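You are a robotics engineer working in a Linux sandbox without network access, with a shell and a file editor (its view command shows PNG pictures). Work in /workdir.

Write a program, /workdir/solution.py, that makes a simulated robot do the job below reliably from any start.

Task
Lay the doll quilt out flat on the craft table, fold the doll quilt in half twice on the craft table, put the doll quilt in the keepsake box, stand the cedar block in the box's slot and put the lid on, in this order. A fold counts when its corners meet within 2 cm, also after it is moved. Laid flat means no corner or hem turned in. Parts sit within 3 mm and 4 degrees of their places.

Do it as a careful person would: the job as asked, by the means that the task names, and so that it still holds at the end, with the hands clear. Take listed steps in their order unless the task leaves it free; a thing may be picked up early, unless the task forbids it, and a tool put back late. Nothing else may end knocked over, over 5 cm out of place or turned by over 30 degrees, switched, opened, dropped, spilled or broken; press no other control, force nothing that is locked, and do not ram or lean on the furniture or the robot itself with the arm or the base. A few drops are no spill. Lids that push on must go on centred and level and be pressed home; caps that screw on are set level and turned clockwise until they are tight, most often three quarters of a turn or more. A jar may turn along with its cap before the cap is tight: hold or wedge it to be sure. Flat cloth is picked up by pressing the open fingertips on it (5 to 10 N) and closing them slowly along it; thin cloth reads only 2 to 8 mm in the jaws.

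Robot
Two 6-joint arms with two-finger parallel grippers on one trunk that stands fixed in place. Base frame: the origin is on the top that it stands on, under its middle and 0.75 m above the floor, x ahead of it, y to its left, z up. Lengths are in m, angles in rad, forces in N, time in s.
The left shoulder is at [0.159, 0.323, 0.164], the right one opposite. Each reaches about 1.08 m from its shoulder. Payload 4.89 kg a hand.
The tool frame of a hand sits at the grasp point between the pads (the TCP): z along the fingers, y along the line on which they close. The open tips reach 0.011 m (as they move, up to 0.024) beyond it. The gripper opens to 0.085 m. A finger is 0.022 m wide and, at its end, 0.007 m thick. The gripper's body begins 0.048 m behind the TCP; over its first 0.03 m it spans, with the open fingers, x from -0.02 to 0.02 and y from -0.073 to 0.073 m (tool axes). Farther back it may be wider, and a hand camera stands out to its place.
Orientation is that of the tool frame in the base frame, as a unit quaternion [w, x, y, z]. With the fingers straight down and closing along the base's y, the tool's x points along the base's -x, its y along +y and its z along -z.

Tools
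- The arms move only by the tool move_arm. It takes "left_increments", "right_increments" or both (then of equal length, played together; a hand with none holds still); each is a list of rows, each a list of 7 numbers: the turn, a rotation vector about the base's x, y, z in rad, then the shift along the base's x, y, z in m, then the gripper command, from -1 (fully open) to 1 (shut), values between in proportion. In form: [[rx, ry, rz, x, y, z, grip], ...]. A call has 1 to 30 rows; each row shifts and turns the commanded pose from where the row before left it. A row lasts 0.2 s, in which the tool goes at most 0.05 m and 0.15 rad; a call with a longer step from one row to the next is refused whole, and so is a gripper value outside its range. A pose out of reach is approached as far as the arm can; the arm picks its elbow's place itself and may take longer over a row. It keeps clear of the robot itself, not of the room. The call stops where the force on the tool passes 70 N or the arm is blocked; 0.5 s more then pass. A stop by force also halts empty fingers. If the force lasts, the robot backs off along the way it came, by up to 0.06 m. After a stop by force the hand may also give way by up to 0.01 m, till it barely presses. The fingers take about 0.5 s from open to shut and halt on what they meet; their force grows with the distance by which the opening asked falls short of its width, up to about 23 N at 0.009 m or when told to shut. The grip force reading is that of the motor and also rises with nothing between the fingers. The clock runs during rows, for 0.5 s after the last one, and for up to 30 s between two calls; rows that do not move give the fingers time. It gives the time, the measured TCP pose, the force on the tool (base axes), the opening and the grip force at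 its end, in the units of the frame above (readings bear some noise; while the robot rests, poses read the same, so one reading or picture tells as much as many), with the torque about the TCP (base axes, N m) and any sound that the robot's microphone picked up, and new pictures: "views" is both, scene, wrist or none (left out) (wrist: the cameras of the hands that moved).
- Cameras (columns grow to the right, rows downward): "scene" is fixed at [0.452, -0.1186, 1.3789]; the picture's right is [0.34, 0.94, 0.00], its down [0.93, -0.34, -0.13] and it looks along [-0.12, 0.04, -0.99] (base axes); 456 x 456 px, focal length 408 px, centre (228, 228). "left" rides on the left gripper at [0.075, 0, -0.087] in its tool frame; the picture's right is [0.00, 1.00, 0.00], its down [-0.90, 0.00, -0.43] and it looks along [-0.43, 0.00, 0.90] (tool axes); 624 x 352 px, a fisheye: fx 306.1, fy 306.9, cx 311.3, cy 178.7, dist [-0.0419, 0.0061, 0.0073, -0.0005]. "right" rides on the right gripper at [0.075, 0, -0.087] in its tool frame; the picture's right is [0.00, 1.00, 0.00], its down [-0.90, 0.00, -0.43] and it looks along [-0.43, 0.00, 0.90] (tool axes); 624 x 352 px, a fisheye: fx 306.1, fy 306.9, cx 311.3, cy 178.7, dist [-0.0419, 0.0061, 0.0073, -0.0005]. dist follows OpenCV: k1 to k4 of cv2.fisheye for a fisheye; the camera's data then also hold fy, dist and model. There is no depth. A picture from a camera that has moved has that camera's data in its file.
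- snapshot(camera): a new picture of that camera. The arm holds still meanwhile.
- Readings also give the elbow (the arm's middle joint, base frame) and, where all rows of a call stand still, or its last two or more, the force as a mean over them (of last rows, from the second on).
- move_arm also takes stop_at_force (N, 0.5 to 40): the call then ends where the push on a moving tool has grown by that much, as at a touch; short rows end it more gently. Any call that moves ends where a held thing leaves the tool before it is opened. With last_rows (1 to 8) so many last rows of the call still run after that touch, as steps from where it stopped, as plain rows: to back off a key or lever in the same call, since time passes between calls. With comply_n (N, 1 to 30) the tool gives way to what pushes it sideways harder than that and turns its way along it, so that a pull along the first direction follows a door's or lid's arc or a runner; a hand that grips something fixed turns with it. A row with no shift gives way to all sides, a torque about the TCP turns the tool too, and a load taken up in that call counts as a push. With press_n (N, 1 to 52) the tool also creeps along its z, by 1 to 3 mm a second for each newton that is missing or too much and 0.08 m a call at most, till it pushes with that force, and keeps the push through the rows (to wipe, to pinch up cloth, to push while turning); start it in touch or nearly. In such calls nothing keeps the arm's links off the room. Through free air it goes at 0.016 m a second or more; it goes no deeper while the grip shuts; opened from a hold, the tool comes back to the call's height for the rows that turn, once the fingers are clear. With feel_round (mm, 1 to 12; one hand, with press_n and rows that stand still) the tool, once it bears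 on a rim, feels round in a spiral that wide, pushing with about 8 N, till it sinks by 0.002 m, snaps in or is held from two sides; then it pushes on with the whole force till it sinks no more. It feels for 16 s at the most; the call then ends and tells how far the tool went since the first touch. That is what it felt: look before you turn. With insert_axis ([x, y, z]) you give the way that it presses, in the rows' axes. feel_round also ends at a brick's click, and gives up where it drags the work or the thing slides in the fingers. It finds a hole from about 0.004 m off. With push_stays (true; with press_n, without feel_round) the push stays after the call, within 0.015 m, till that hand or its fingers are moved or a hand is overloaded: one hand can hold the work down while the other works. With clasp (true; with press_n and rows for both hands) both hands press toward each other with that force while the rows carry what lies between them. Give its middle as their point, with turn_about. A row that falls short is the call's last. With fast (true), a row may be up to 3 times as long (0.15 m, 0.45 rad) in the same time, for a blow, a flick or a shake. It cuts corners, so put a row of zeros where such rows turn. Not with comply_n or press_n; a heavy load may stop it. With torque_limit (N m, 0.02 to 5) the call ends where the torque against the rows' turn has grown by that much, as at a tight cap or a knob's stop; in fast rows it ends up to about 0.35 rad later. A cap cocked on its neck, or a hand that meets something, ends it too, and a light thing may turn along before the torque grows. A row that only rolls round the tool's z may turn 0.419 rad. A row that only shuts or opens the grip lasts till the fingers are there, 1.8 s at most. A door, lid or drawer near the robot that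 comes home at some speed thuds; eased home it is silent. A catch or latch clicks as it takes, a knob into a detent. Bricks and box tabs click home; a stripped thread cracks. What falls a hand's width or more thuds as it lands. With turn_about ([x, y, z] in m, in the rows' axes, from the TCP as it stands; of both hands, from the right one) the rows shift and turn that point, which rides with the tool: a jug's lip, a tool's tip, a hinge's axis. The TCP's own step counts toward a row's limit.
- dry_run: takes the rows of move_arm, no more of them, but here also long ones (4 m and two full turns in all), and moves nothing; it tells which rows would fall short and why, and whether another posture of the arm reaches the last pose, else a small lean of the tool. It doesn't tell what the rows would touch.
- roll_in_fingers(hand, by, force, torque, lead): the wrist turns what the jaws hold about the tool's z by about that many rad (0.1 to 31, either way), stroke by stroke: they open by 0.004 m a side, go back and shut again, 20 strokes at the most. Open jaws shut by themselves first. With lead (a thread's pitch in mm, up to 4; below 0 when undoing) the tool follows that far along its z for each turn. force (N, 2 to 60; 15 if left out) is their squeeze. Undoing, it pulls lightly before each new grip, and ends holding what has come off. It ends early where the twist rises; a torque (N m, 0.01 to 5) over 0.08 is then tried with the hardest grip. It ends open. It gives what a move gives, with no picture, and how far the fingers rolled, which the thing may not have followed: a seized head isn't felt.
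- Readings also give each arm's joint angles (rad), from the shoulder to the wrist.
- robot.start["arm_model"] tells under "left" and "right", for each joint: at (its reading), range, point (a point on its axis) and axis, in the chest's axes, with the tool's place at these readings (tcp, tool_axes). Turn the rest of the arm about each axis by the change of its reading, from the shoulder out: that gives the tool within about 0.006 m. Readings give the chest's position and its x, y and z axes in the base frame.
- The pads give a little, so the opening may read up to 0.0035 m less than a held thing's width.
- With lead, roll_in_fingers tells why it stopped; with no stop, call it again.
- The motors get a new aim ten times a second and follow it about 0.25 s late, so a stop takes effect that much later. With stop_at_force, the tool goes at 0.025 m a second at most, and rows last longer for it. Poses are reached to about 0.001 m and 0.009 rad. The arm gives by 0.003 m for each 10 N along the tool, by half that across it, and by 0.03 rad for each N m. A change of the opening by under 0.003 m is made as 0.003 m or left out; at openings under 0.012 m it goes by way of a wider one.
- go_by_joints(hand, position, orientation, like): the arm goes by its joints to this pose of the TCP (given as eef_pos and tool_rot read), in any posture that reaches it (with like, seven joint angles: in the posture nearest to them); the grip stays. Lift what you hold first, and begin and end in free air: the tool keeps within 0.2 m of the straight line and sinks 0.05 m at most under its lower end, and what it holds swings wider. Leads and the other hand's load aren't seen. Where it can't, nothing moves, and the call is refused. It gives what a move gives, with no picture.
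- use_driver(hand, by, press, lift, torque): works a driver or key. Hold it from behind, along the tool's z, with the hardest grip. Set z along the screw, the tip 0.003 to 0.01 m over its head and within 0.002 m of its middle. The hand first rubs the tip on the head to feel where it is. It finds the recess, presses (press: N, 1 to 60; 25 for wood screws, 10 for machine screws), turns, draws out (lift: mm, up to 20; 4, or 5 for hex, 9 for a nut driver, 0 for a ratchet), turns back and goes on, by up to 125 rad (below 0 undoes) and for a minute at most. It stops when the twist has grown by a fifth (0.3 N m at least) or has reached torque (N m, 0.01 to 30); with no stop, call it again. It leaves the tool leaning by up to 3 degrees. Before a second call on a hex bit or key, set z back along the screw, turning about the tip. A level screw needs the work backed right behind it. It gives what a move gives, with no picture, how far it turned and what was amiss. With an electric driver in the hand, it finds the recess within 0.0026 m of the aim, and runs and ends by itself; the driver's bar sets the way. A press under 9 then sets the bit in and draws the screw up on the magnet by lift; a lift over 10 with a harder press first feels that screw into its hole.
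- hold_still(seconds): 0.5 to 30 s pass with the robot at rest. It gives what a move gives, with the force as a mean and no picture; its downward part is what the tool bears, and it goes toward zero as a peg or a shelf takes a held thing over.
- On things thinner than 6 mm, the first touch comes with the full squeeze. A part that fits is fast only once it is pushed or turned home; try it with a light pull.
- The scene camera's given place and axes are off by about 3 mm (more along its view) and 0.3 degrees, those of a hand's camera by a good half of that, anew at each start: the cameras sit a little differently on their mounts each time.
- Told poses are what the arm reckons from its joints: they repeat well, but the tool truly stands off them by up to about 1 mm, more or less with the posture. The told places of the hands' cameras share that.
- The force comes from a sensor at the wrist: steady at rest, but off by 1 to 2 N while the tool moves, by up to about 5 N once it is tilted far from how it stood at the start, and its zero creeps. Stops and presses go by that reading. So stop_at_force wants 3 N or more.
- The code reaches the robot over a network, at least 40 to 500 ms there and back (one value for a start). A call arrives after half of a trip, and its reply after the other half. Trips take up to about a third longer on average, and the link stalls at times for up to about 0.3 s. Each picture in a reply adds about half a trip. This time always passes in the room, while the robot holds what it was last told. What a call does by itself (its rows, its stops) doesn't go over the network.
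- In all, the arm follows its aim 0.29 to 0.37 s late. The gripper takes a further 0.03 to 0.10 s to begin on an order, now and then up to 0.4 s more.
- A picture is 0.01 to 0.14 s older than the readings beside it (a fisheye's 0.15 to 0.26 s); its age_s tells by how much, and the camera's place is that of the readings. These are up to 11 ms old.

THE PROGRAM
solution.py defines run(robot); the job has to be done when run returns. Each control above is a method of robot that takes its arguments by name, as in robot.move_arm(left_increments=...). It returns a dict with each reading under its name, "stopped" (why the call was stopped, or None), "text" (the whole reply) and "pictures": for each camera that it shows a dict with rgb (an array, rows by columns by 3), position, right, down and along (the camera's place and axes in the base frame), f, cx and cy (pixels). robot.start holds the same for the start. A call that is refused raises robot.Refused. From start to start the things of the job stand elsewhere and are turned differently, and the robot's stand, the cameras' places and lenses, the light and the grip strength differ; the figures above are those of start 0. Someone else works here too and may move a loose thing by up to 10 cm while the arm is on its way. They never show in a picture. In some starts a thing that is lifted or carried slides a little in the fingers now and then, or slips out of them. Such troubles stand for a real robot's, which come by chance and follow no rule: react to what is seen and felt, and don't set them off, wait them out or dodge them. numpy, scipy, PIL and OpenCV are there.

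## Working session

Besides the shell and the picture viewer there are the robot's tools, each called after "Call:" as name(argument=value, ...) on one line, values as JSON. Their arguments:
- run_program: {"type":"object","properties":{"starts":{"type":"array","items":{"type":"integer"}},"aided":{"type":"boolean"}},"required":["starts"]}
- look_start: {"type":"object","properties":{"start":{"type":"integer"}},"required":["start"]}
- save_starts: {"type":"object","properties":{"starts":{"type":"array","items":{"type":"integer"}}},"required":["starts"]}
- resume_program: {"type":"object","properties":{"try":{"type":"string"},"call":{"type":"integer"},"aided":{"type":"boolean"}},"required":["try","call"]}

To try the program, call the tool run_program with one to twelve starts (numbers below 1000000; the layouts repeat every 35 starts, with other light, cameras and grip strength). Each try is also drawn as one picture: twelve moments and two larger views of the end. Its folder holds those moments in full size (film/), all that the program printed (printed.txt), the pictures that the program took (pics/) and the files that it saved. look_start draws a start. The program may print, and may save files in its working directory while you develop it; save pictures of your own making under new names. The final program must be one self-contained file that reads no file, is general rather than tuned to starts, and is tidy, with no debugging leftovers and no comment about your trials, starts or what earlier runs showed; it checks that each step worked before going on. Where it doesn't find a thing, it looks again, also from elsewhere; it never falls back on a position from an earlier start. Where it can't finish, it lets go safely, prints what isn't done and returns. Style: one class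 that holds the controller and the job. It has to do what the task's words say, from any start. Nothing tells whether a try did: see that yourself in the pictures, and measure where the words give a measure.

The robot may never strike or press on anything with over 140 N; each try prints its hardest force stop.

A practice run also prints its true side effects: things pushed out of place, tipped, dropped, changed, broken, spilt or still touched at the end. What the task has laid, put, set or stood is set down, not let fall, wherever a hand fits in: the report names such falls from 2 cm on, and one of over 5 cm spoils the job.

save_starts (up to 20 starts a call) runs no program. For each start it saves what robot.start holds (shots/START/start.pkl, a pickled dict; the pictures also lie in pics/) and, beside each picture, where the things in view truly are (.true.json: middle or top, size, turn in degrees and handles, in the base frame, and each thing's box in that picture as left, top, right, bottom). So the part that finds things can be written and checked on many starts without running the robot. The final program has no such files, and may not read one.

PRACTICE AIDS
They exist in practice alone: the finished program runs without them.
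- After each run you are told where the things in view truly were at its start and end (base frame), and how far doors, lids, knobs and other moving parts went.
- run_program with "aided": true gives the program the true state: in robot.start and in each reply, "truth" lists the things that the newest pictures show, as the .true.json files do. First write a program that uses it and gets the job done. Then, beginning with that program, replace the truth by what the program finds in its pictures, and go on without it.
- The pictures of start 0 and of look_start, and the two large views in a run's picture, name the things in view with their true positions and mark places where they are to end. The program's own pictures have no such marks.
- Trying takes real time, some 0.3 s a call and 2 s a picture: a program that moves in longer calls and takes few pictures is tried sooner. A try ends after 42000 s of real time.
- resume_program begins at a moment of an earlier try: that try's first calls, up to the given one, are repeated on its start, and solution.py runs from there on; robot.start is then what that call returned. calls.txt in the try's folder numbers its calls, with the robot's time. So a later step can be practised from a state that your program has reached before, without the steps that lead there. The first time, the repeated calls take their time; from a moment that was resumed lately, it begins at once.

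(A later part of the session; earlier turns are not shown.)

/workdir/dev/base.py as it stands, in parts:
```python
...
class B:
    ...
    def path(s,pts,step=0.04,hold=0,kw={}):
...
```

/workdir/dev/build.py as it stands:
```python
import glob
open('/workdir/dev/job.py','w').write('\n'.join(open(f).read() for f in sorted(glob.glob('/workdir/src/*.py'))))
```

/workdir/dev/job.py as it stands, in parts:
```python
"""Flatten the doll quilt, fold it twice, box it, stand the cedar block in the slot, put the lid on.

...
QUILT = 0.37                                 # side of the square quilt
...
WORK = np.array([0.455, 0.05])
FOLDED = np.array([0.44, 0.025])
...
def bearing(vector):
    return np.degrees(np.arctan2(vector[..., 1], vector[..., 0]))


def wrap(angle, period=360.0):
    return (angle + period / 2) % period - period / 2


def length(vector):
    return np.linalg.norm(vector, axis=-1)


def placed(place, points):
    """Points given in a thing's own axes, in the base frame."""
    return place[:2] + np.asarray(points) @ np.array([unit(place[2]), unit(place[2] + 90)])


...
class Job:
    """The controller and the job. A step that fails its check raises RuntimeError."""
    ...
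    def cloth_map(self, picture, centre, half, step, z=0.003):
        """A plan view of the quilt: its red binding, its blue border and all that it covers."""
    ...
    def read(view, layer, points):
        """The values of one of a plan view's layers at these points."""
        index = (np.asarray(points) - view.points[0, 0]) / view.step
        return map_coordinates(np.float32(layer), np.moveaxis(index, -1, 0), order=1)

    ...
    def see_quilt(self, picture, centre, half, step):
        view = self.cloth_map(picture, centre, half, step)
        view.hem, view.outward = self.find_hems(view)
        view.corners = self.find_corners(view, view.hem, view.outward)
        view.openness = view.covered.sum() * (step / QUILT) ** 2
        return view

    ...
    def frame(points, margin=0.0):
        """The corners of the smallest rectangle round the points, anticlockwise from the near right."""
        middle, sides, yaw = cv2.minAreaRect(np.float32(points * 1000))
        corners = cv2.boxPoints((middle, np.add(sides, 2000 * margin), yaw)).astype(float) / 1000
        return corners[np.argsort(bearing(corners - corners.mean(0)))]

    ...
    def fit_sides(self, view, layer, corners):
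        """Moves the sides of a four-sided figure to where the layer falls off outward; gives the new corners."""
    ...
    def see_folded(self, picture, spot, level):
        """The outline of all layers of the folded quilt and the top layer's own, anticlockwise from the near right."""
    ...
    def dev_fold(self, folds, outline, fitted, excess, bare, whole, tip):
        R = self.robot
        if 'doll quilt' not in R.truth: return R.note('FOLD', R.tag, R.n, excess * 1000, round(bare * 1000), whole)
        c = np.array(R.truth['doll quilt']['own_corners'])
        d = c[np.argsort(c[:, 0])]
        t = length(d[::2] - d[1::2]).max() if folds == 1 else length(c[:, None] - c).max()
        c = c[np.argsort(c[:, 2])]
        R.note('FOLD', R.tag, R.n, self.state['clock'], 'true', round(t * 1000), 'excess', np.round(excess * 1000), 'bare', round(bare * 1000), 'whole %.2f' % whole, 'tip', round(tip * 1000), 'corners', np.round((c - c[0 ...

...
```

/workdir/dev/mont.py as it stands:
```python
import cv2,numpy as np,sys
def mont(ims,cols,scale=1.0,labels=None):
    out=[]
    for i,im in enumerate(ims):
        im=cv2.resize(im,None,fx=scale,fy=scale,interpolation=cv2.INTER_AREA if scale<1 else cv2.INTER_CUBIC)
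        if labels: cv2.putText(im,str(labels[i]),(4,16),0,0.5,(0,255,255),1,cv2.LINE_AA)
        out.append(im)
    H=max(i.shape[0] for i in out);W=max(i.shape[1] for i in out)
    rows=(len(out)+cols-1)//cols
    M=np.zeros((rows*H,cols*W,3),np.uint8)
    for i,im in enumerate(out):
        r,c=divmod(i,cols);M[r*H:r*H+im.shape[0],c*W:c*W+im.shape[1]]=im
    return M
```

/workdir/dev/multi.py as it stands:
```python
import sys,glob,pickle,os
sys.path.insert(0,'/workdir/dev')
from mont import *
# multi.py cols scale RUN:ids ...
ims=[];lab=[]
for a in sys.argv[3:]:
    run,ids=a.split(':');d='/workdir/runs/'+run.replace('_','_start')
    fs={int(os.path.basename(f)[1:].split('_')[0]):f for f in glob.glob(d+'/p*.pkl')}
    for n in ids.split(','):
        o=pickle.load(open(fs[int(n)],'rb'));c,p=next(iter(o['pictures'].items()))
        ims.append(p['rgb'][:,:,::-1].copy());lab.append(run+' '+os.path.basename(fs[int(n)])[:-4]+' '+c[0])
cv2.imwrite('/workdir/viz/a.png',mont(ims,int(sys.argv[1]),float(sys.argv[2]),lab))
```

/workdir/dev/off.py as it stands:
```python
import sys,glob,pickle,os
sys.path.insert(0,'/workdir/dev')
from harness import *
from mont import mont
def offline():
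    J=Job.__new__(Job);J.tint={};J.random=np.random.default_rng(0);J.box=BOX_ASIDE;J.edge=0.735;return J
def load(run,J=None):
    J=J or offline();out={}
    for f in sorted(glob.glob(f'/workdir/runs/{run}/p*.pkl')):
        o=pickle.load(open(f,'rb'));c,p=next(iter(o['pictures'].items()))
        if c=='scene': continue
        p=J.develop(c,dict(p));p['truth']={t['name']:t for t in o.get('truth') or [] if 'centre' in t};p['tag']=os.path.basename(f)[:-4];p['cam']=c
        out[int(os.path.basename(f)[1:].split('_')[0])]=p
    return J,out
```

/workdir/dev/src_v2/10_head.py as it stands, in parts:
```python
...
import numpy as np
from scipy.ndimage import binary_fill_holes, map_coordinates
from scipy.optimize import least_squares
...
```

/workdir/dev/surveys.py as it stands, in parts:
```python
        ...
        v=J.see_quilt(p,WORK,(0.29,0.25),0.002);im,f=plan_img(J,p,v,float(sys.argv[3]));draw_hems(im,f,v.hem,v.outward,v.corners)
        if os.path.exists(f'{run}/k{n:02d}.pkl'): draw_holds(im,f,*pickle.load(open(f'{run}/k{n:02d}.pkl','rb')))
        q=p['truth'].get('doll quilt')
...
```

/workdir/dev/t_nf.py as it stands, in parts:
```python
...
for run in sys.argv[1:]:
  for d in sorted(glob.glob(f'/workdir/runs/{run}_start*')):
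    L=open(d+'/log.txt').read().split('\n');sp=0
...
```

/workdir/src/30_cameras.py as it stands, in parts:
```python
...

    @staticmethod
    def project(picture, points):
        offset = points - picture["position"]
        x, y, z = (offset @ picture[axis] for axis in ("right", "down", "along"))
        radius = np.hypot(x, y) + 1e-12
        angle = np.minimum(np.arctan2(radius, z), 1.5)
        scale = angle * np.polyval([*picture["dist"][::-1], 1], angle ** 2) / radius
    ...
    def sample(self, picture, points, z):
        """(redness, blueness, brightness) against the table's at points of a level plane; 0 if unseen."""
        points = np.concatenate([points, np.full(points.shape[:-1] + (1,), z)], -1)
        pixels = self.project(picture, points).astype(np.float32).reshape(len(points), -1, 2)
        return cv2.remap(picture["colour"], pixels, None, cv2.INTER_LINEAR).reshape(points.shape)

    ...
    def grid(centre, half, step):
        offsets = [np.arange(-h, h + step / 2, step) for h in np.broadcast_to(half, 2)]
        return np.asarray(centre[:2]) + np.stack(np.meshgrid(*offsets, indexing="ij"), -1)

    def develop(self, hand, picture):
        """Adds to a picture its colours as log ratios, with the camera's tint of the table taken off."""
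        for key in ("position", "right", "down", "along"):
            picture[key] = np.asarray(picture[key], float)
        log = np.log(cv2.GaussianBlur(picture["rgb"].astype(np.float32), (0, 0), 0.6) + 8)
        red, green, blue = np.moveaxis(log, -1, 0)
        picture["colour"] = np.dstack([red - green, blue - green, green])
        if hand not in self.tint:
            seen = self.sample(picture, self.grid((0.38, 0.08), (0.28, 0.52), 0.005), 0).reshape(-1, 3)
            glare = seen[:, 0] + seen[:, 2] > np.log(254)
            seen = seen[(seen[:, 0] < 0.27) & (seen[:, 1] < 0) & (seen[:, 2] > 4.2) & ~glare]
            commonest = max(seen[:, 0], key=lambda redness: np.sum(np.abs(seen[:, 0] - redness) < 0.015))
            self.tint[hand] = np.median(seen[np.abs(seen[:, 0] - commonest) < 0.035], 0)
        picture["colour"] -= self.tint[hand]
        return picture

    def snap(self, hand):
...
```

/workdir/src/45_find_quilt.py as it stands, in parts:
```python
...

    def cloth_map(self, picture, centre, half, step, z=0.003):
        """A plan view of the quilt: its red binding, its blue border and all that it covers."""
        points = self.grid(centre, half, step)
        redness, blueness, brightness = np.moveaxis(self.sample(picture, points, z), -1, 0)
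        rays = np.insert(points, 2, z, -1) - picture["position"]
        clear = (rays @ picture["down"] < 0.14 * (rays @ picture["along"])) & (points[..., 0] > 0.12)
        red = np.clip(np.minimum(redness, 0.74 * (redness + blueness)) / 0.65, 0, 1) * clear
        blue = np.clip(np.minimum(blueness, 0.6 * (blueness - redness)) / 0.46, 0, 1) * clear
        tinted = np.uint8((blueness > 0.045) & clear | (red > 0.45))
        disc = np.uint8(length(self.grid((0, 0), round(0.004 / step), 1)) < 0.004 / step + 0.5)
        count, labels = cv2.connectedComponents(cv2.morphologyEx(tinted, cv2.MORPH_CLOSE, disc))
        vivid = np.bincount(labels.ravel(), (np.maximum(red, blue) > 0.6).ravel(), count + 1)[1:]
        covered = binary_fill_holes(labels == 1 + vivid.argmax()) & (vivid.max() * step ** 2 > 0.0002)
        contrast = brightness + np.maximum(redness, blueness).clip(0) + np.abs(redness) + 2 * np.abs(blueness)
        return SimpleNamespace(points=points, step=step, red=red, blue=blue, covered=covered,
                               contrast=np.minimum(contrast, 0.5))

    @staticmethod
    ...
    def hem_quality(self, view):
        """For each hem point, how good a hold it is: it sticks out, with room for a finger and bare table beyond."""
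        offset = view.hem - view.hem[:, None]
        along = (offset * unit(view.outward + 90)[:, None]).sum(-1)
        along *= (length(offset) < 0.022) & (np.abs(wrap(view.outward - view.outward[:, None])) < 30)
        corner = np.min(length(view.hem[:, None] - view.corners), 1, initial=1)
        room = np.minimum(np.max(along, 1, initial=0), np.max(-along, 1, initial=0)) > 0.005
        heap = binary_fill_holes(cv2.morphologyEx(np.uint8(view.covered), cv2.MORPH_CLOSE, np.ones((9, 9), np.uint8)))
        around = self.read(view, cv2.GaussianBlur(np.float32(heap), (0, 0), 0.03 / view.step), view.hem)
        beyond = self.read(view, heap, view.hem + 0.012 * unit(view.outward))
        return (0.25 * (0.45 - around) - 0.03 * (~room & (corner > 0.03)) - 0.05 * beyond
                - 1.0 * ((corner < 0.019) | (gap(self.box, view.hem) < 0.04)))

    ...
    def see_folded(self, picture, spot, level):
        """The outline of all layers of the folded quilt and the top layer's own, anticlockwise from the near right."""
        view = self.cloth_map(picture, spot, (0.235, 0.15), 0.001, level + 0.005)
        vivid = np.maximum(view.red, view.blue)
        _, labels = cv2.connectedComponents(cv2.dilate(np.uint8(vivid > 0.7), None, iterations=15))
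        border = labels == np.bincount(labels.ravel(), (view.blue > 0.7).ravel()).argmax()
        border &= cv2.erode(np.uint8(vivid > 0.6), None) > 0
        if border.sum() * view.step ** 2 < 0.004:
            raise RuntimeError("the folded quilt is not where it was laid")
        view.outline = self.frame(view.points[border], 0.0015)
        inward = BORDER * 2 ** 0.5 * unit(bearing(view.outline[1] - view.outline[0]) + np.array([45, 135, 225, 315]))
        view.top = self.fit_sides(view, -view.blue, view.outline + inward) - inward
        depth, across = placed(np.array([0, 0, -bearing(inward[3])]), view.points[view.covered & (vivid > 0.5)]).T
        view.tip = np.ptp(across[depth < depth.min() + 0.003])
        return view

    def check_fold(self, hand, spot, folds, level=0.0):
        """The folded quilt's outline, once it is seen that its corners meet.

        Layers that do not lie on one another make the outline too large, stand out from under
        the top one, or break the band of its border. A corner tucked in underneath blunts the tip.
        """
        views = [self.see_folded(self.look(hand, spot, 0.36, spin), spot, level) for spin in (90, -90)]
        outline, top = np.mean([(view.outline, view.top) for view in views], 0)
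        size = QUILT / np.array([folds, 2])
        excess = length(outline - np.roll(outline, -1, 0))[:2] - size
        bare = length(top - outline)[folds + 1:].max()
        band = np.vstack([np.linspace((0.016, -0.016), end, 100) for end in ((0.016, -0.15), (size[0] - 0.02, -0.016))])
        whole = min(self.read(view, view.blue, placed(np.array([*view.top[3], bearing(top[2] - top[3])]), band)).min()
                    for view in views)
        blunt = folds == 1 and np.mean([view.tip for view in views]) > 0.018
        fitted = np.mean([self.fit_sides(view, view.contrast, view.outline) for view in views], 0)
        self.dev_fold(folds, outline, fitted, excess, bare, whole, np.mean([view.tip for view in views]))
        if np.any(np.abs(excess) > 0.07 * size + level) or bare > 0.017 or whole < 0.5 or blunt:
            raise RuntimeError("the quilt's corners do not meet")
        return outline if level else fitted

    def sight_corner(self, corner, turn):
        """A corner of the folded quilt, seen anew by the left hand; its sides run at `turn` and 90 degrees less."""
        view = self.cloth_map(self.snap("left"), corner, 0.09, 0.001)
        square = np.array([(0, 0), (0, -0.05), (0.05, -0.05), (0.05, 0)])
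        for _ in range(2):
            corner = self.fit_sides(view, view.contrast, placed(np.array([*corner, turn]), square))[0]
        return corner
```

```bash
cd /workdir && python dev/multi.py 3 0.7 129_126:19,20,25,26,31,80 129_128:24,31,37; grep -E 'FOLD|raised|shut|apex|down|off|corner' runs/129_start128/log.txt | cut -c1-250 | head -9
```

```text
laid 10 196.5 (0.72, 0.026) corners 1 open 0.76 toward -1
laid 14 267.1 (0.88, 0.024) corners 3 open 0.92 toward 1
laid 19 373.5 (0.99, 0.02) corners 3 open 1.02 toward -1
    hang1 23 tips [269, 225, 246] [610, 225, 246] w 0.0029 0.0025 f [1.7 0.3 0.3] [-1.8 -0.7 -0.7] corners [629, 236, 78] [625, 238, 83] [255, 229, 76] [257, 225, 75]
FOLD half 25 477.3 true 6 excess [15.  3.] bare 9 whole 0.93 tip 8 corners [[629, 109, 1], [252, 109, 1], [625, 110, 2], [250, 114, 3]]
  far corner [0.627 0.116] [0.632 0.109] 90.08989072726618
    raised 27 tips [627, 116, 104] [594, -25, 84] w 0.0699 0.0025 f [-0.2  0.9  0.3] [-0.2 -0.4 -1.6] corners [632, 106, 1] [627, 107, 2] [252, 111, 3] [254, 106, 1]
    shut 29 tips [594, 104, 16] [594, -25, 84] w 0.012 0.0025 f [-0.2 -0.3 -1.5] [-0.7 -0.1 -1.5] corners [621, 116, 33] [603, 109, 17] [254, 110, 3] [256, 106, 1]
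    apex 30 tips [361, 97, 66] [360, -40, 68] w 0.012 0.0025 f [0.4 0.4 0. ] [-0.3 -0.4 -0.6] corners [362, 109, 99] [364, 103, 75] [254, 110, 3] [255, 106, 1]
```

View /workdir/viz/a.png

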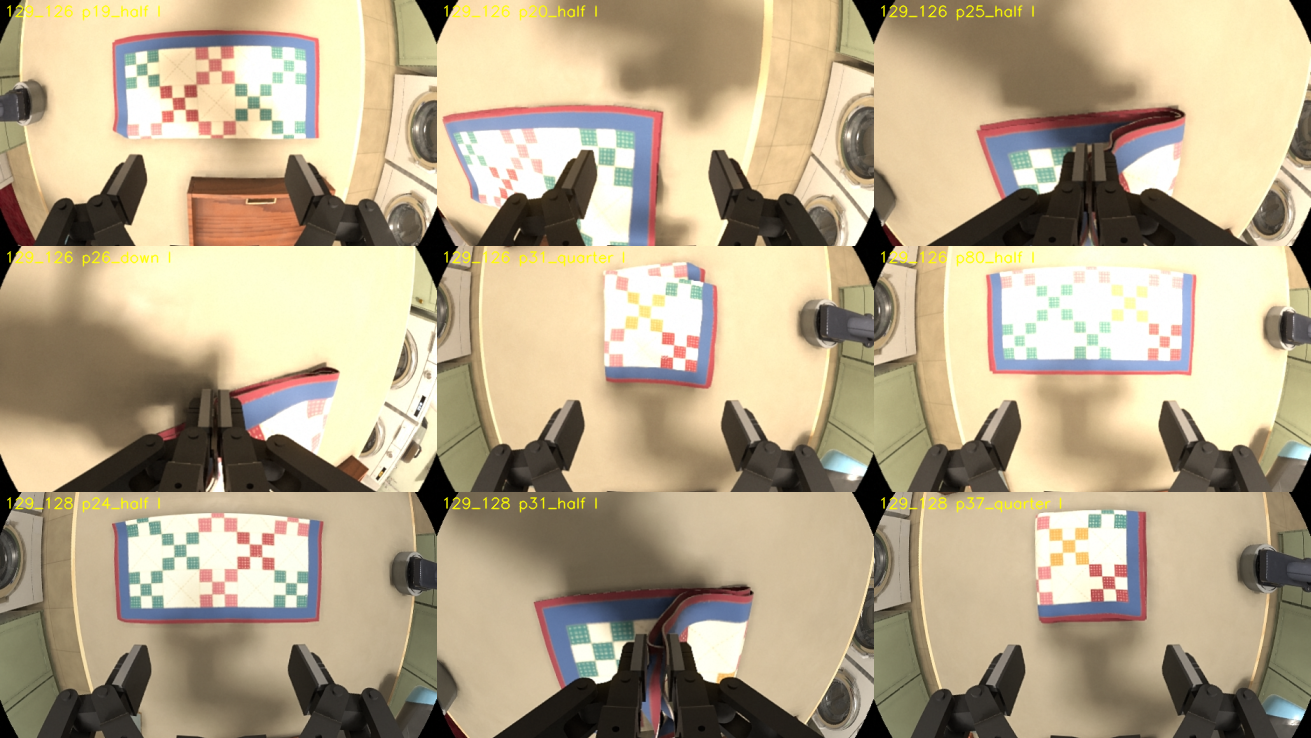

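```bash
cd /workdir/dev && cat > t_sightdata.py <<'E'
from off import *
import re
out=[]
for run in ('106','109','123','129'):
  for d in sorted(glob.glob(f'/workdir/runs/{run}_start*')):
    fs={int(os.path.basename(f)[1:].split('_')[0]):f for f in glob.glob(d+'/p*.pkl')};J=offline()
    def get(n):
        o=pickle.load(open(fs[n],'rb'));c,p=next(iter(o['pictures'].items()));p=J.develop(c,dict(p))
        q=[t for t in o['truth'] if t['name']=='doll quilt'];p['corners']=np.array(q[0]['own_corners']) if q else None;p['tint']=J.tint[c];del p['colour'];return p
    for n in sorted(fs)[:9]: get(n)
    name=os.path.basename(d).replace('start','')
    for l in open(d+'/log.txt'):
        w=l.split()
        if l.startswith('FOLD') and w[1] in('half','quarter'): n=int(w[2]);out.append((name,w[1],n,get(n-1),get(n)))
        elif w[0]=='raised': n=int(w[1])-1;out.append((name,'far',n,get(n)))
        elif w[0]=='apex': n=int(w[1])+1;out.append((name,'near',n,get(n)))
pickle.dump(out,open('sightdata.pkl','wb'));print(len(out))
E
python t_sightdata.py
cat > t_sight.py <<'E'
from off import *
D=pickle.load(open('sightdata.pkl','rb'));J=offline()
def dev(p): J.tint={'x':p['tint']};return J.develop('x',p)
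def layers(p,v,z=0.003):
    r,b,g=np.moveaxis(J.sample(p,v.points,z),-1,0)
    return dict(old=v.contrast,vivid=np.maximum(v.red,v.blue),sum=np.clip(r+b,0,0.6),sum4=np.clip(r+b,0,0.4),red=v.red)
E={}
for name,kind,n,*P in D:
    if kind=='half':
        vs=[J.see_folded(dev(p),FOLDED,0) for p in P];o=np.mean([v.outline for v in vs],0);continue
    if kind=='quarter': continue
    p=dev(P[0]);c=p['corners']
    if kind=='far': guess,turn=o[2],bearing(o[2]-o[1])+180;t=c[np.argsort(c[:,0])[2:]];t=t[:,:2].max(0)
    else: guess,turn=o[3],bearing(o[3]-o[0])-90;t=c[np.argsort(c[:,0])[:2]];t=np.array([t[:,0].min(),t[:,1].max()])
    v=J.cloth_map(p,guess,0.09,0.001);square=np.array([(0,0),(0,-0.05),(0.05,-0.05),(0.05,0)])
    for k,L in layers(p,v).items():
        q=guess
        for _ in range(2): q=J.fit_sides(v,L,placed(np.array([*q,turn]),square))[0]
        E.setdefault((kind,k),[]).append((name,n,(q-t)*1000))
for k,L in E.items():
    e=np.array([x[2] for x in L]);m=np.median(e,0);print(k,len(e),m.round(1),np.median(abs(e-m),0).round(1),[(a,b,c.round().tolist()) for a,b,c in L if abs(c-m).max()>6])
E
python t_sight.py
```

```text
185
('far', 'old') 47 [-1.3 -0.5] [1.  1.3] [('106_82', 21, [-10.0, 36.0]), ('123_98', 25, [-1.0, -10.0]), ('129_126', 20, [-24.0, 22.0])]
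('far', 'vivid') 47 [-1.8 -0.7] [0.8 1. ] [('123_98', 25, [-1.0, -12.0])]
('far', 'sum') 47 [-1.2 -0.1] [0.8 1. ] [('106_82', 21, [-2.0, 7.0]), ('123_98', 25, [-1.0, -11.0])]
('far', 'sum4') 47 [-0.8  0.1] [0.7 1. ] [('106_82', 21, [-1.0, 7.0]), ('123_98', 25, [-0.0, -10.0])]
('far', 'red') 47 [-1.7 -0.5] [0.8 1. ] [('106_82', 21, [0.0, 23.0]), ('109_81', 83, [-13.0, 0.0]), ('123_100', 24, [-14.0, 0.0]), ('123_98', 25, [-1.0, -12.0])]
('near', 'old') 45 [-0.8 -0.6] [1.5 1. ] [('123_105', 31, [-2.0, -8.0]), ('129_126', 25, [20.0, 20.0]), ('129_126', 87, [18.0, 0.0])]
('near', 'vivid') 45 [-0.5 -1. ] [1.4 0.8] [('123_105', 31, [-1.0, -10.0])]
('near', 'sum') 45 [-0.9 -0.5] [1.5 0.9] [('123_105', 31, [-2.0, -9.0])]
('near', 'sum4') 45 [-1.2 -0.1] [1.5 0.7] [('123_105', 31, [-2.0, -8.0])]
('near', 'red') 45 [-0.5 -1. ] [1.4 0.8] [('123_105', 31, [-1.0, -10.0])]
```

```bash
cd /workdir/dev && cat > t_sight2.py <<'E'
from off import *
D=pickle.load(open('sightdata.pkl','rb'));J=offline()
def dev(p): J.tint={'x':p['tint']};return J.develop('x',p)
def layers(p,v,z=0.005):
    r,b,g=np.moveaxis(J.sample(p,v.points,z),-1,0)
    c=g+np.maximum(r,b).clip(0)+abs(r)+2*abs(b)
    ring=J.read(v,c,np.linspace(*(lambda f:(f,np.roll(f,1,0)))(J.frame(v.outline,0.02)),20))
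    return dict(old=v.contrast,local=np.minimum(c-np.percentile(ring,75),0.5),none=np.minimum(c,1.0))
E={}
for name,kind,n,*P in D:
    if kind not in('half','quarter'): continue
    vs=[J.see_folded(dev(p),FOLDED-[QUILT/4*(kind=='quarter'),0],0) for p in P];o=np.mean([v.outline for v in vs],0)
    Ls=[layers(p,v) for p,v in zip(P,vs)]
    for k in Ls[0]:
        f=np.mean([J.fit_sides(v,L[k],v.outline) for v,L in zip(vs,Ls)],0)
        E.setdefault((kind,k),[]).append((name,n,((f-o)*1000).ravel()))
for k,L in E.items():
    e=np.array([x[2] for x in L]);m=np.median(e,0);print(k,len(e),m.round(1),np.median(abs(e-m),0).round(1));print('    ',[(a,b,int(abs(c-m).argmax()),int(abs(c-m).max())) for a,b,c in L if abs(c-m).max()>7])
E
python t_sight2.py
cat > t_cover.py <<'E'
from off import *
ims=[];lab=[]
for a in sys.argv[2:]:
    run,ids=a.split(':');J,P=load(run.replace('_','_start'))
    for n in map(int,ids.split(',')):
        p=P[n];v=J.see_quilt(p,WORK,(0.33,0.25),0.002);px=Job.project(p,np.insert(v.points,2,0.003,-1)).astype(np.float32)
        im=cv2.remap(p['rgb'],px,None,cv2.INTER_LINEAR)[:,:,::-1].copy()
        cv2.drawContours(im,cv2.findContours(np.uint8(v.covered),0,1)[0],-1,(0,200,0),1)
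        for q in v.hem: cv2.circle(im,tuple(int(x) for x in ((q-v.points[0,0])/0.002)[::-1]),1,(0,0,0),-1)
        ims.append(im[::-1,::-1].copy());lab.append(f"{run} {n} {v.openness:.2f} {p['truth']['doll quilt']['lies_open']}")
cv2.imwrite('/workdir/viz/a.png',mont(ims,int(sys.argv[1]),0.9,lab))
E
grep -E '^laid' ../runs/129_start126/log.txt | cut -c1-80
```

```text
('half', 'old') 48 [ 2.5  0.  -4.1 -0.5 -2.9 -1.5  5.   0.1] [1.  0.5 1.4 1.  1.9 1.  1.  0.6]
     [('109_81', 61, 2, 8), ('109_89', 16, 7, 17), ('129_126', 19, 3, 14), ('129_126', 81, 3, 14)]
('half', 'local') 48 [ 2.9  0.2 -4.3 -0.5 -3.5 -1.7  5.2 -0.1] [1.  0.4 1.1 0.9 1.7 0.9 0.8 0.5]
     [('109_81', 61, 2, 8), ('109_89', 16, 7, 17)]
('half', 'none') 48 [ 4.1  0.3 -5.5 -0.2 -4.5 -1.7  6.2 -1. ] [0.9 0.5 1.2 0.8 1.8 1.  1.  0.6]
     [('109_81', 61, 2, 8), ('109_89', 16, 7, 17)]
('quarter', 'old') 45 [ 2.4  0.   0.6 -1.7  1.5 -1.9  0.6 -2.1] [1.1 1.4 1.5 2.8 0.4 0.8 0.4 1.5]
     [('106_72', 34, 0, 7), ('129_125', 45, 0, 8), ('129_126', 32, 4, 15), ('129_126', 94, 4, 15)]
('quarter', 'local') 45 [ 2.6 -0.2  0.6 -1.6  1.3 -2.1  0.8 -2.4] [1.  1.2 1.3 2.2 0.3 1.  0.4 1.6]
     [('129_125', 45, 0, 8), ('129_126', 32, 3, 20), ('129_126', 94, 2, 15)]
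('quarter', 'none') 45 [ 3.2  0.1  0.8 -1.4  0.7 -2.2  1.4 -2.7] [1.3 1.2 1.3 2.3 0.4 0.8 0.4 1.4]
     [('106_72', 34, 0, 7), ('109_81', 41, 1, 7), ('129_125', 45, 0, 8), ('129_126', 32, 3, 23), ('129_126', 94, 2, 14)]
laid 13 213.5 (0.98, 0.02) corners 3 open 1.02 toward -1
laid 35 483.5 (0.25, 0.043) corners 2 open 1.37 toward 1
laid 40 561.9 (0.32, 0.047) corners 2 open 0.33 toward -1
laid 44 627.4 (0.32, 0.032) corners 2 open 1.04 toward -1
laid 47 681.5 (0.34, 0.05) corners 1 open 1.37 toward -1
laid 55 811.5 (0.26, 0.059) corners 3 open 1.37 toward 1
laid 59 879.0 (0.32, 0.047) corners 1 open 0.59 toward 1
laid 63 941.4 (0.29, 0.041) corners 2 open 1.34 toward 1
laid 70 1072.0 (0.68, 0.036) corners 2 open 1.16 toward -1
laid 75 1151.6 (0.98, 0.019) corners 3 open 1.04 toward 1
laid 96 1403.1 (0.36, 0.043) corners 1 open 0.40 toward -1
laid 100 1472.5 (0.73, 0.054) corners 0 open 0.80 toward 1
laid 107 1627.7 (0.9, 0.037) corners 2 open 1.01 toward -1
laid 121 1885.9 (0.86, 0.068) corners 1 open 0.98 toward -1
```

```bash
cd /workdir/dev && python t_cover.py 6 129_126:35,40,44,47,55,63,70,100,107,121; grep -h -E '^laid' ../runs/{106,109,123,129}_start*/log.txt -H | sed 's/[(),]//g;s/..\/runs\///;s/\/log.txt:laid//' | awk '$9-$4>0.12{print $1,$2,$4,$9}' | tr '\n' ';'
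```

```text
129_start126 35 0.25 1.37;129_start126 44 0.32 1.04;129_start126 47 0.34 1.37;129_start126 55 0.26 1.37;129_start126 59 0.32 0.59;129_start126 63 0.29 1.34;129_start126 70 0.68 1.16;
```

View /workdir/viz/a.png

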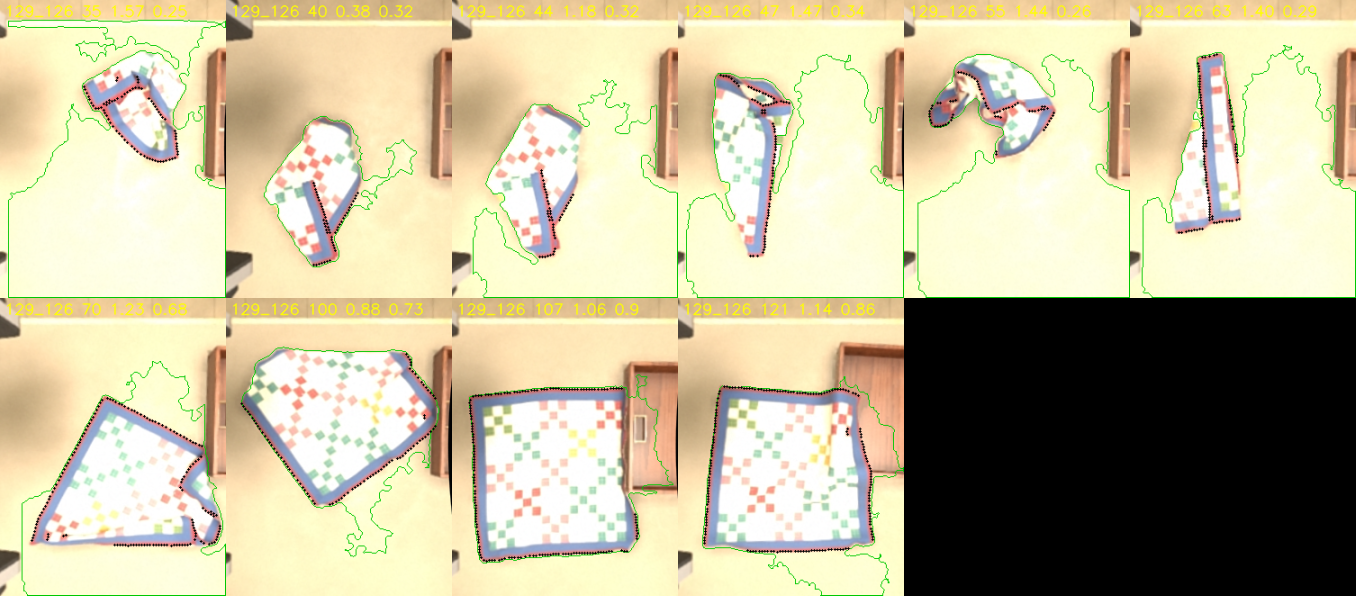

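```bash
cd /workdir/dev && python t_cover.py 7 129_133:10,14,18,22,26,30,34,39,43,48,53 129_125:17,25 129_124:5 2>&1 | tail -1; grep -E '^laid' ../runs/129_start133/log.txt | awk '{printf "%s ",$2}'; grep -E 'FOLD (quarter|boxed)|    (down|off) 3' ../runs/129_start128/log.txt | cut -c1-240; for f in ../runs/{106,109,123,129}_start*/log.txt; do awk -v n=$(basename $(dirname $f)) '/^    raised/{r=1} /^    shut/&&r{for(i=1;i<=NF;i++)if($i=="w")w=$(i+1);r=0} /^FOLD quarter/{printf "%s w%.0f Q%s; ",n,w*10000,$6}' $f; done | sed 's/_start/_/g'; echo; grep -B2 -A2 'limit' ../runs/129_start125/log.txt | cut -c1-170;  grep -B3 -A1 'blocked' ../runs/129_start124/log.txt | cut -c1-170
```

```text
9 13 19 23 27 32 37 41 45 49 53     down 33 tips [287, 89, 15] [287, -48, 18] w 0.012 0.0025 f [-0.3  1.2  1. ] [ 0.  -0.6 -0.7] corners [276, 100, 46] [287, 94, 26] [254, 110, 3] [255, 106, 1]
    off 35 tips [257, 90, 135] [287, -78, 136] w 0.0401 0.0405 f [-0.1  0.5  0.3] [-0.5 -0.8 -1.6] corners [265, 105, 34] [286, 99, 23] [254, 110, 3] [255, 106, 1]
FOLD quarter 38 558.4 true 39 excess [2. 6.] bare 13 whole 0.90 tip 10 corners [[0, 0, 1], [-1, 4, 3], [31, -7, 23], [10, -1, 34]]
FOLD boxed 50 630.6 true 11 excess [5. 4.] bare 8 whole 0.90 tip 11 corners [[0, 0, 7], [-5, -1, 8], [-7, -2, 9], [-1, 2, 17]]
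106_103 w27 Q18; 106_70 w29 Q11; 106_71 w29 Q10; 106_72 w23 Q14; 106_77 w32 Q9; 106_78 w24 Q14; 109_81 w24 Q33; 109_81 w29 Q60; 109_83 w24 Q33; 109_84 w23 Q23; 109_85 w30 Q13; 109_86 w24 Q13; 109_87 w27 Q9; 109_88 w27 Q9; 109_89 w27 Q32; 109_90 w32 Q11; 109_92 w27 Q9; 109_93 w32 Q12; 109_94 w20 Q161; 109_94 w27 Q33; 123_100 w29 Q15; 123_102 w23 Q17; 123_104 w25 Q16; 123_105 w26 Q15; 123_106 w36 Q26; 123_107 w24 Q15; 123_108 w29 Q13; 123_109 w26 Q10; 123_111 w29 Q17; 123_96 w29 Q10; 123_98 w24 Q16; 123_98 w32 Q12; 123_99 w24 Q17; 129_124 w26 Q13; 129_125 w27 Q16; 129_126 w31 Q47; 129_126 w19 Q125; 129_127 w24 Q9; 129_128 w120 Q39; 129_129 w29 Q13; 129_130 w24 Q16; 129_131 w28 Q11; 129_132 w32 Q16; 129_133 w23 Q15; 129_134 w29 Q19; 
laid 13 222.6 (0.43, 0.034) corners 1 open 0.46 toward -1
  edge {'left': [-3.2, 1.9, 10.6, 9.5], 'right': [-2.9, 1.1, 9.7, 12.0]}
   stopped 17 close stopped in row 8 (right hand): the force on the tool passed its limit at 73 N (the readings are from after the stop); th
  pinched {'left': 0.0027, 'right': 0.0027}
  spread 0.31240025608184124
--
smoothed 21 356.6 (0.98, 0.019) [370. 370. 370. 370.]
  edge {'left': [-2.8, 1.4, 11.8, 0.0], 'right': [-2.9, 1.7, 9.2, 4.0]}
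   stopped 25 close stopped in row 6 (right hand): the force on the tool passed its limit at 80 N (the readings are from after the stop); th
  pinched {'left': 0.0027, 'right': 0.0027}
  spread 0.3262018546851014
  pinched {'right': 0.0026}
  spread 0.12
laid 7 135.0 (0.39, 0.051) corners 1 open 0.40 toward 1
   stopped 8 survey stopped in row 17 (left hand): the arm was blocked (arm near the other arm); the commanded pose is now the measured one
  top pinched {'right': 0.0019}
```

View /workdir/viz/a.png

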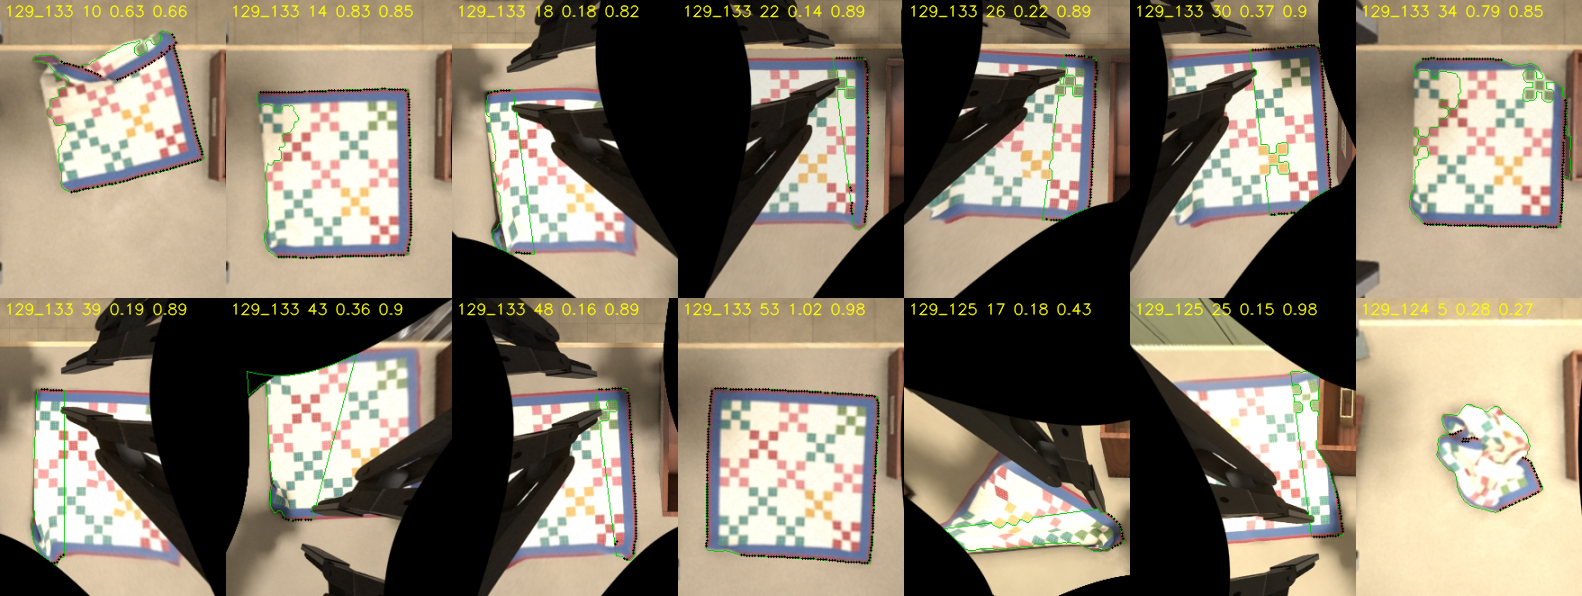

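```bash
cd /workdir/dev && cat > t_laiddata.py <<'E'
from off import *
out=[]
for run in ('106','109','123','129'):
  for d in sorted(glob.glob(f'/workdir/runs/{run}_start*')):
    fs={int(os.path.basename(f)[1:].split('_')[0]):f for f in glob.glob(d+'/p*.pkl')};J=offline();T={}
    def get(n):
        o=pickle.load(open(fs[n],'rb'));c,p=next(iter(o['pictures'].items()));p=J.develop(c,dict(p))
        T.update({t['name']:t for t in o['truth'] if 'centre' in t});p['truth']=dict(T);p['tint']=J.tint[c];del p['colour'];return p
    for n in sorted(fs)[:9]: get(n)
    name=os.path.basename(d).replace('start','')
    laid={int(l.split()[1]):float(l.split()[3].strip('(,')) for l in open(d+'/log.txt') if l.startswith('laid')}
    for n in sorted(int(os.path.basename(f)[1:-4]) for f in glob.glob(d+'/k*.pkl')):
        nxt=[m for m in laid if m>n]
        out.append((name,n,get(n),pickle.load(open(d+f'/k{n:02d}.pkl','rb')),laid[min(nxt)] if nxt else None))
pickle.dump(out,open('laiddata.pkl','wb'));print(len(out))
E
python t_laiddata.py; python - <<'E'
import sys;sys.path.insert(0,'/workdir/dev')
from off import *
D=pickle.load(open('laiddata.pkl','rb'));prev=None;G={1:[],-1:[]};B=[]
for name,n,p,(holds,t),res in D:
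    T=p['truth'];q=T['doll quilt'];c=np.array(q['own_corners']);y=np.sort(c[:,1])
    if prev and prev[0]==name and q['lies_open']>0.93: G[prev[1]].append([*y,T['keepsake box']['centre'][1]+0.153])
    if 0.75<q['lies_open']<0.95:
        o=holds['left'][0]-holds['right'][0] if len(holds)==2 else None
        print(name,n,q['lies_open'],'->',res,t,o is not None and (round(length(o)*1000),round(abs(wrap(bearing(o)-90)))),end=' | ')
    prev=name,t
    if 'cedar block board' in T: B.append(T['cedar block board'])
print()
for t in G: print(t,len(G[t]),np.mean(G[t],0),np.std(G[t],0))
print(B[0], min(b['centre'][1] for b in B))
E
```

```text
247
106_103 12 0.82 -> 0.79 -1 (248, 0) | 106_103 15 0.79 -> 0.81 1 (260, 24) | 106_103 18 0.81 -> 0.69 1 (168, 12) | 106_70 20 0.92 -> 1.0 -1 (323, 4) | 106_71 18 0.76 -> 0.99 1 (321, 102) | 106_72 9 0.86 -> 0.89 1 (270, 1) | 106_72 12 0.89 -> 0.99 -1 (329, 85) | 106_78 11 0.82 -> 1.0 1 (331, 85) | 106_79 12 0.84 -> 0.95 1 (328, 88) | 106_80 10 0.8 -> 0.85 1 (242, 7) | 106_80 16 0.9 -> 0.98 1 (334, 90) | 106_82 9 0.91 -> 0.72 -1 (290, 19) | 106_97 40 0.93 -> 0.68 -1 (313, 101) | 106_97 46 0.8 -> 0.99 1 (316, 89) | 109_81 20 0.79 -> 0.98 1 (322, 89) | 109_83 18 0.87 -> 0.99 -1 (317, 4) | 109_89 38 0.76 -> 0.97 -1 (308, 90) | 109_93 14 0.8 -> 0.99 1 (330, 61) | 109_94 27 0.89 -> 0.98 1 (320, 1) | 109_94 61 0.8 -> 0.71 -1 (275, 36) | 109_94 69 0.86 -> 0.93 -1 (268, 2) | 123_100 11 0.78 -> 0.97 1 (294, 88) | 123_106 35 0.94 -> 0.9 1 (312, 91) | 123_106 40 0.9 -> 0.92 -1 (247, 4) | 123_99 12 0.77 -> 0.99 -1 (316, 91) | 129_124 15 0.85 -> 1.0 -1 (286, 0) | 129_126 109 0.92 -> 0.86 1 (312, 3) | 129_126 112 0.8 -> 0.86 1 (278, 2) | 129_126 117 0.8 -> 0.86 -1 (312, 1) | 129_128 16 0.91 -> 0.99 -1 (307, 4) | 129_129 16 0.92 -> 1.0 -1 (304, 2) | 129_133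 14 0.85 -> 0.89 1 (304, 1) | 129_133 20 0.89 -> 0.89 1 (306, 0) | 129_133 24 0.89 -> 0.9 1 (302, 3) | 129_133 28 0.9 -> 0.85 1 (221, 4) | 129_133 34 0.85 -> 0.89 -1 (268, 1) | 129_133 38 0.89 -> 0.9 1 (302, 2) | 129_133 42 0.9 -> 0.89 -1 (284, 2) | 129_133 46 0.89 -> 0.9 1 (289, 4) | 129_133 50 0.9 -> 0.98 -1 (308, 3) | 129_134 11 0.79 -> 0.98 1 (321, 87) | 
1 37 [-0.143 -0.124  0.22   0.237 -0.16 ] [0.015 0.014 0.014 0.014 0.004]
-1 19 [-0.13  -0.107  0.228  0.24  -0.161] [0.012 0.025 0.019 0.014 0.003]
{'name': 'cedar block board', 'centre': [0.676, 0.361, 0.004], 'size': [0.1, 0.06, 0.008], 'yaw': 79.0, 'tilt': 0, 'foot_top_z': [0.0, 0.008]} 0.314
```

```bash
cd /workdir && cp -r src dev/src_v3 && python - <<'E'
def sub(f,*pairs):
    s=open(f).read()
    for a,b in pairs:
        assert s.count(a)==1,(f,a,s.count(a));s=s.replace(a,b)
    open(f,'w').write(s)
sub('src/30_cameras.py',("""        picture["colour"] -= self.tint[hand]
""","""        picture["colour"] -= self.tint[hand]
        picture["white"] = [0, 0, np.log(255 + 8)] - self.tint[hand]
"""))
sub('src/45_find_quilt.py',
("""    def cloth_map(self,""","""    @staticmethod
    def bridged(mask, radius):
        \"\"\"The mask with the gaps closed into which no disc of this many cells' radius fits.\"\"\"
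        return distance_transform_edt(distance_transform_edt(~mask) <= radius) > radius

    def cloth_map(self,"""),
("""        tinted = np.uint8((blueness > 0.045) & clear | (red > 0.45))
        disc = np.uint8(length(self.grid((0, 0), round(0.004 / step), 1)) < 0.004 / step + 0.5)
        count, labels = cv2.connectedComponents(cv2.morphologyEx(tinted, cv2.MORPH_CLOSE, disc))
        vivid = np.bincount(labels.ravel(), (np.maximum(red, blue) > 0.6).ravel(), count + 1)[1:]
        covered = binary_fill_holes(labels == 1 + vivid.argmax()) & (vivid.max() * step ** 2 > 0.0002)
        contrast = brightness + np.maximum(redness, blueness).clip(0) + np.abs(redness) + 2 * np.abs(blueness)
        return SimpleNamespace(points=points, step=step, red=red, blue=blue, covered=covered,
                               contrast=np.minimum(contrast, 0.5))
""","""        vivid, tinted = np.maximum(red, blue), (blueness > 0.045) & clear | (red > 0.45)
        # An overexposed table takes on the cloth's tint; such places count only between surer ones.
        glare = (brightness > picture["white"][2] - 0.025) & (blueness < picture["white"][1] - 0.015)
        tinted &= self.bridged(tinted & ~glare, 0.025 / step)
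        count, labels = cv2.connectedComponents(np.uint8(self.bridged(tinted, 0.004 / step + 0.5)))
        areas = np.bincount(labels.ravel(), (vivid > 0.6).ravel(), count + 1)[1:] * step ** 2
        covered = binary_fill_holes(labels == 1 + areas.argmax()) & (areas.max() > 0.0002)
        contrast = brightness + np.maximum(redness, blueness).clip(0) + np.abs(redness) + 2 * np.abs(blueness)
        return SimpleNamespace(points=points, step=step, red=red, blue=blue, vivid=vivid, covered=covered, contrast=contrast)
"""),
("""        vivid = np.maximum(view.red, view.blue)
        _, labels = cv2.connectedComponents(cv2.dilate(np.uint8(vivid > 0.7)""","""        _, labels = cv2.connectedComponents(cv2.dilate(np.uint8(view.vivid > 0.7)"""),
("cv2.erode(np.uint8(vivid > 0.6)","cv2.erode(np.uint8(view.vivid > 0.6)"),
("view.covered & (vivid > 0.5)","view.covered & (view.vivid > 0.5)"),
("""        view.tip = np.ptp(across[depth < depth.min() + 0.003])
""","""        view.tip = np.ptp(across[depth < depth.min() + 0.003])
        around = self.frame(view.outline, 0.02)
        table = np.percentile(self.read(view, view.contrast, np.linspace(around, np.roll(around, 1, 0), 20)), 75)
        view.fitted = self.fit_sides(view, np.minimum(view.contrast - table, 0.5), view.outline)
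"""),
("""        outline, top = np.mean([(view.outline, view.top) for view in views], 0)""","""        outline, fitted, top = np.mean([(view.outline, view.fitted, view.top) for view in views], 0)"""),
("""        fitted = np.mean([self.fit_sides(view, view.contrast, view.outline) for view in views], 0)
""",""),
("self.fit_sides(view, view.contrast, placed(","self.fit_sides(view, view.vivid, placed("),
("""        return (0.25 * (0.45 - around) - 0.03 * (~room & (corner > 0.03)) - 0.05 * beyond
                - 1.0 *""","""        return (0.25 * (0.45 - around) - 0.03 * (~room & (corner > 0.03)) - 0.05 * beyond
                + 0.03 * (view.openness > 0.75) * (corner < 0.04) - 1.0 *"""),
)
sub('src/10_head.py',("binary_fill_holes, map_coordinates","binary_fill_holes, distance_transform_edt, map_coordinates"))
E
python dev/build.py; cd dev; python t_cover.py 8 129_126:35,44,47,55,63,70,100 129_124:5; cat > t_open.py <<'E'
from off import *
D=pickle.load(open('laiddata.pkl','rb'));J=offline();E=[]
for name,n,p,(holds,t),res in D:
    J.tint={'x':p['tint']};p=J.develop('x',p);aim=p['position'][:2]
    o=lambda:J.cloth_map(p,aim,(0.33,0.25),0.002).covered.sum()*(0.002/QUILT)**2
    new=o();p['white']=np.array([0,0,9]);old=o();tr=p['truth']['doll quilt']['lies_open'];E.append((new-tr,old-tr))
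    if abs(new-old)>0.03: print(name,n,tr,'%.2f>%.2f'%(old,new),end=' | ')
print(np.mean(E,0),np.std(E,0),np.min(E,0),np.max(E,0))
E
python t_open.py
```

```text
106_97 18 0.34 0.28>0.25 | 109_81 15 0.52 0.53>0.49 | 109_88 9 0.47 0.41>0.32 | 109_88 18 1.0 1.00>0.96 | 109_88 34 0.99 1.00>0.96 | 109_90 19 0.69 0.69>0.55 | 109_94 69 0.86 0.82>0.77 | 123_106 12 0.35 0.27>0.21 | 123_106 20 0.61 0.59>0.54 | 129_126 9 0.28 0.56>0.30 | 129_126 34 0.28 0.61>0.30 | 129_126 36 0.25 0.86>0.28 | 129_126 41 0.32 0.64>0.34 | 129_126 45 0.32 0.46>0.35 | 129_126 53 0.34 1.15>0.34 | 129_126 56 0.26 0.43>0.28 | 129_126 60 0.32 1.34>0.34 | 129_126 65 0.29 1.65>0.32 | 129_126 72 0.68 0.88>0.75 | 129_126 95 0.27 0.48>0.29 | 129_126 97 0.36 0.46>0.39 | 129_126 102 0.63 1.38>0.81 | 129_126 109 0.92 1.61>1.08 | 129_126 112 0.8 1.63>0.93 | 129_126 117 0.8 1.33>0.96 | [0.001 0.034] [0.052 0.162] [-0.221 -0.199] [0.18  1.365]
```

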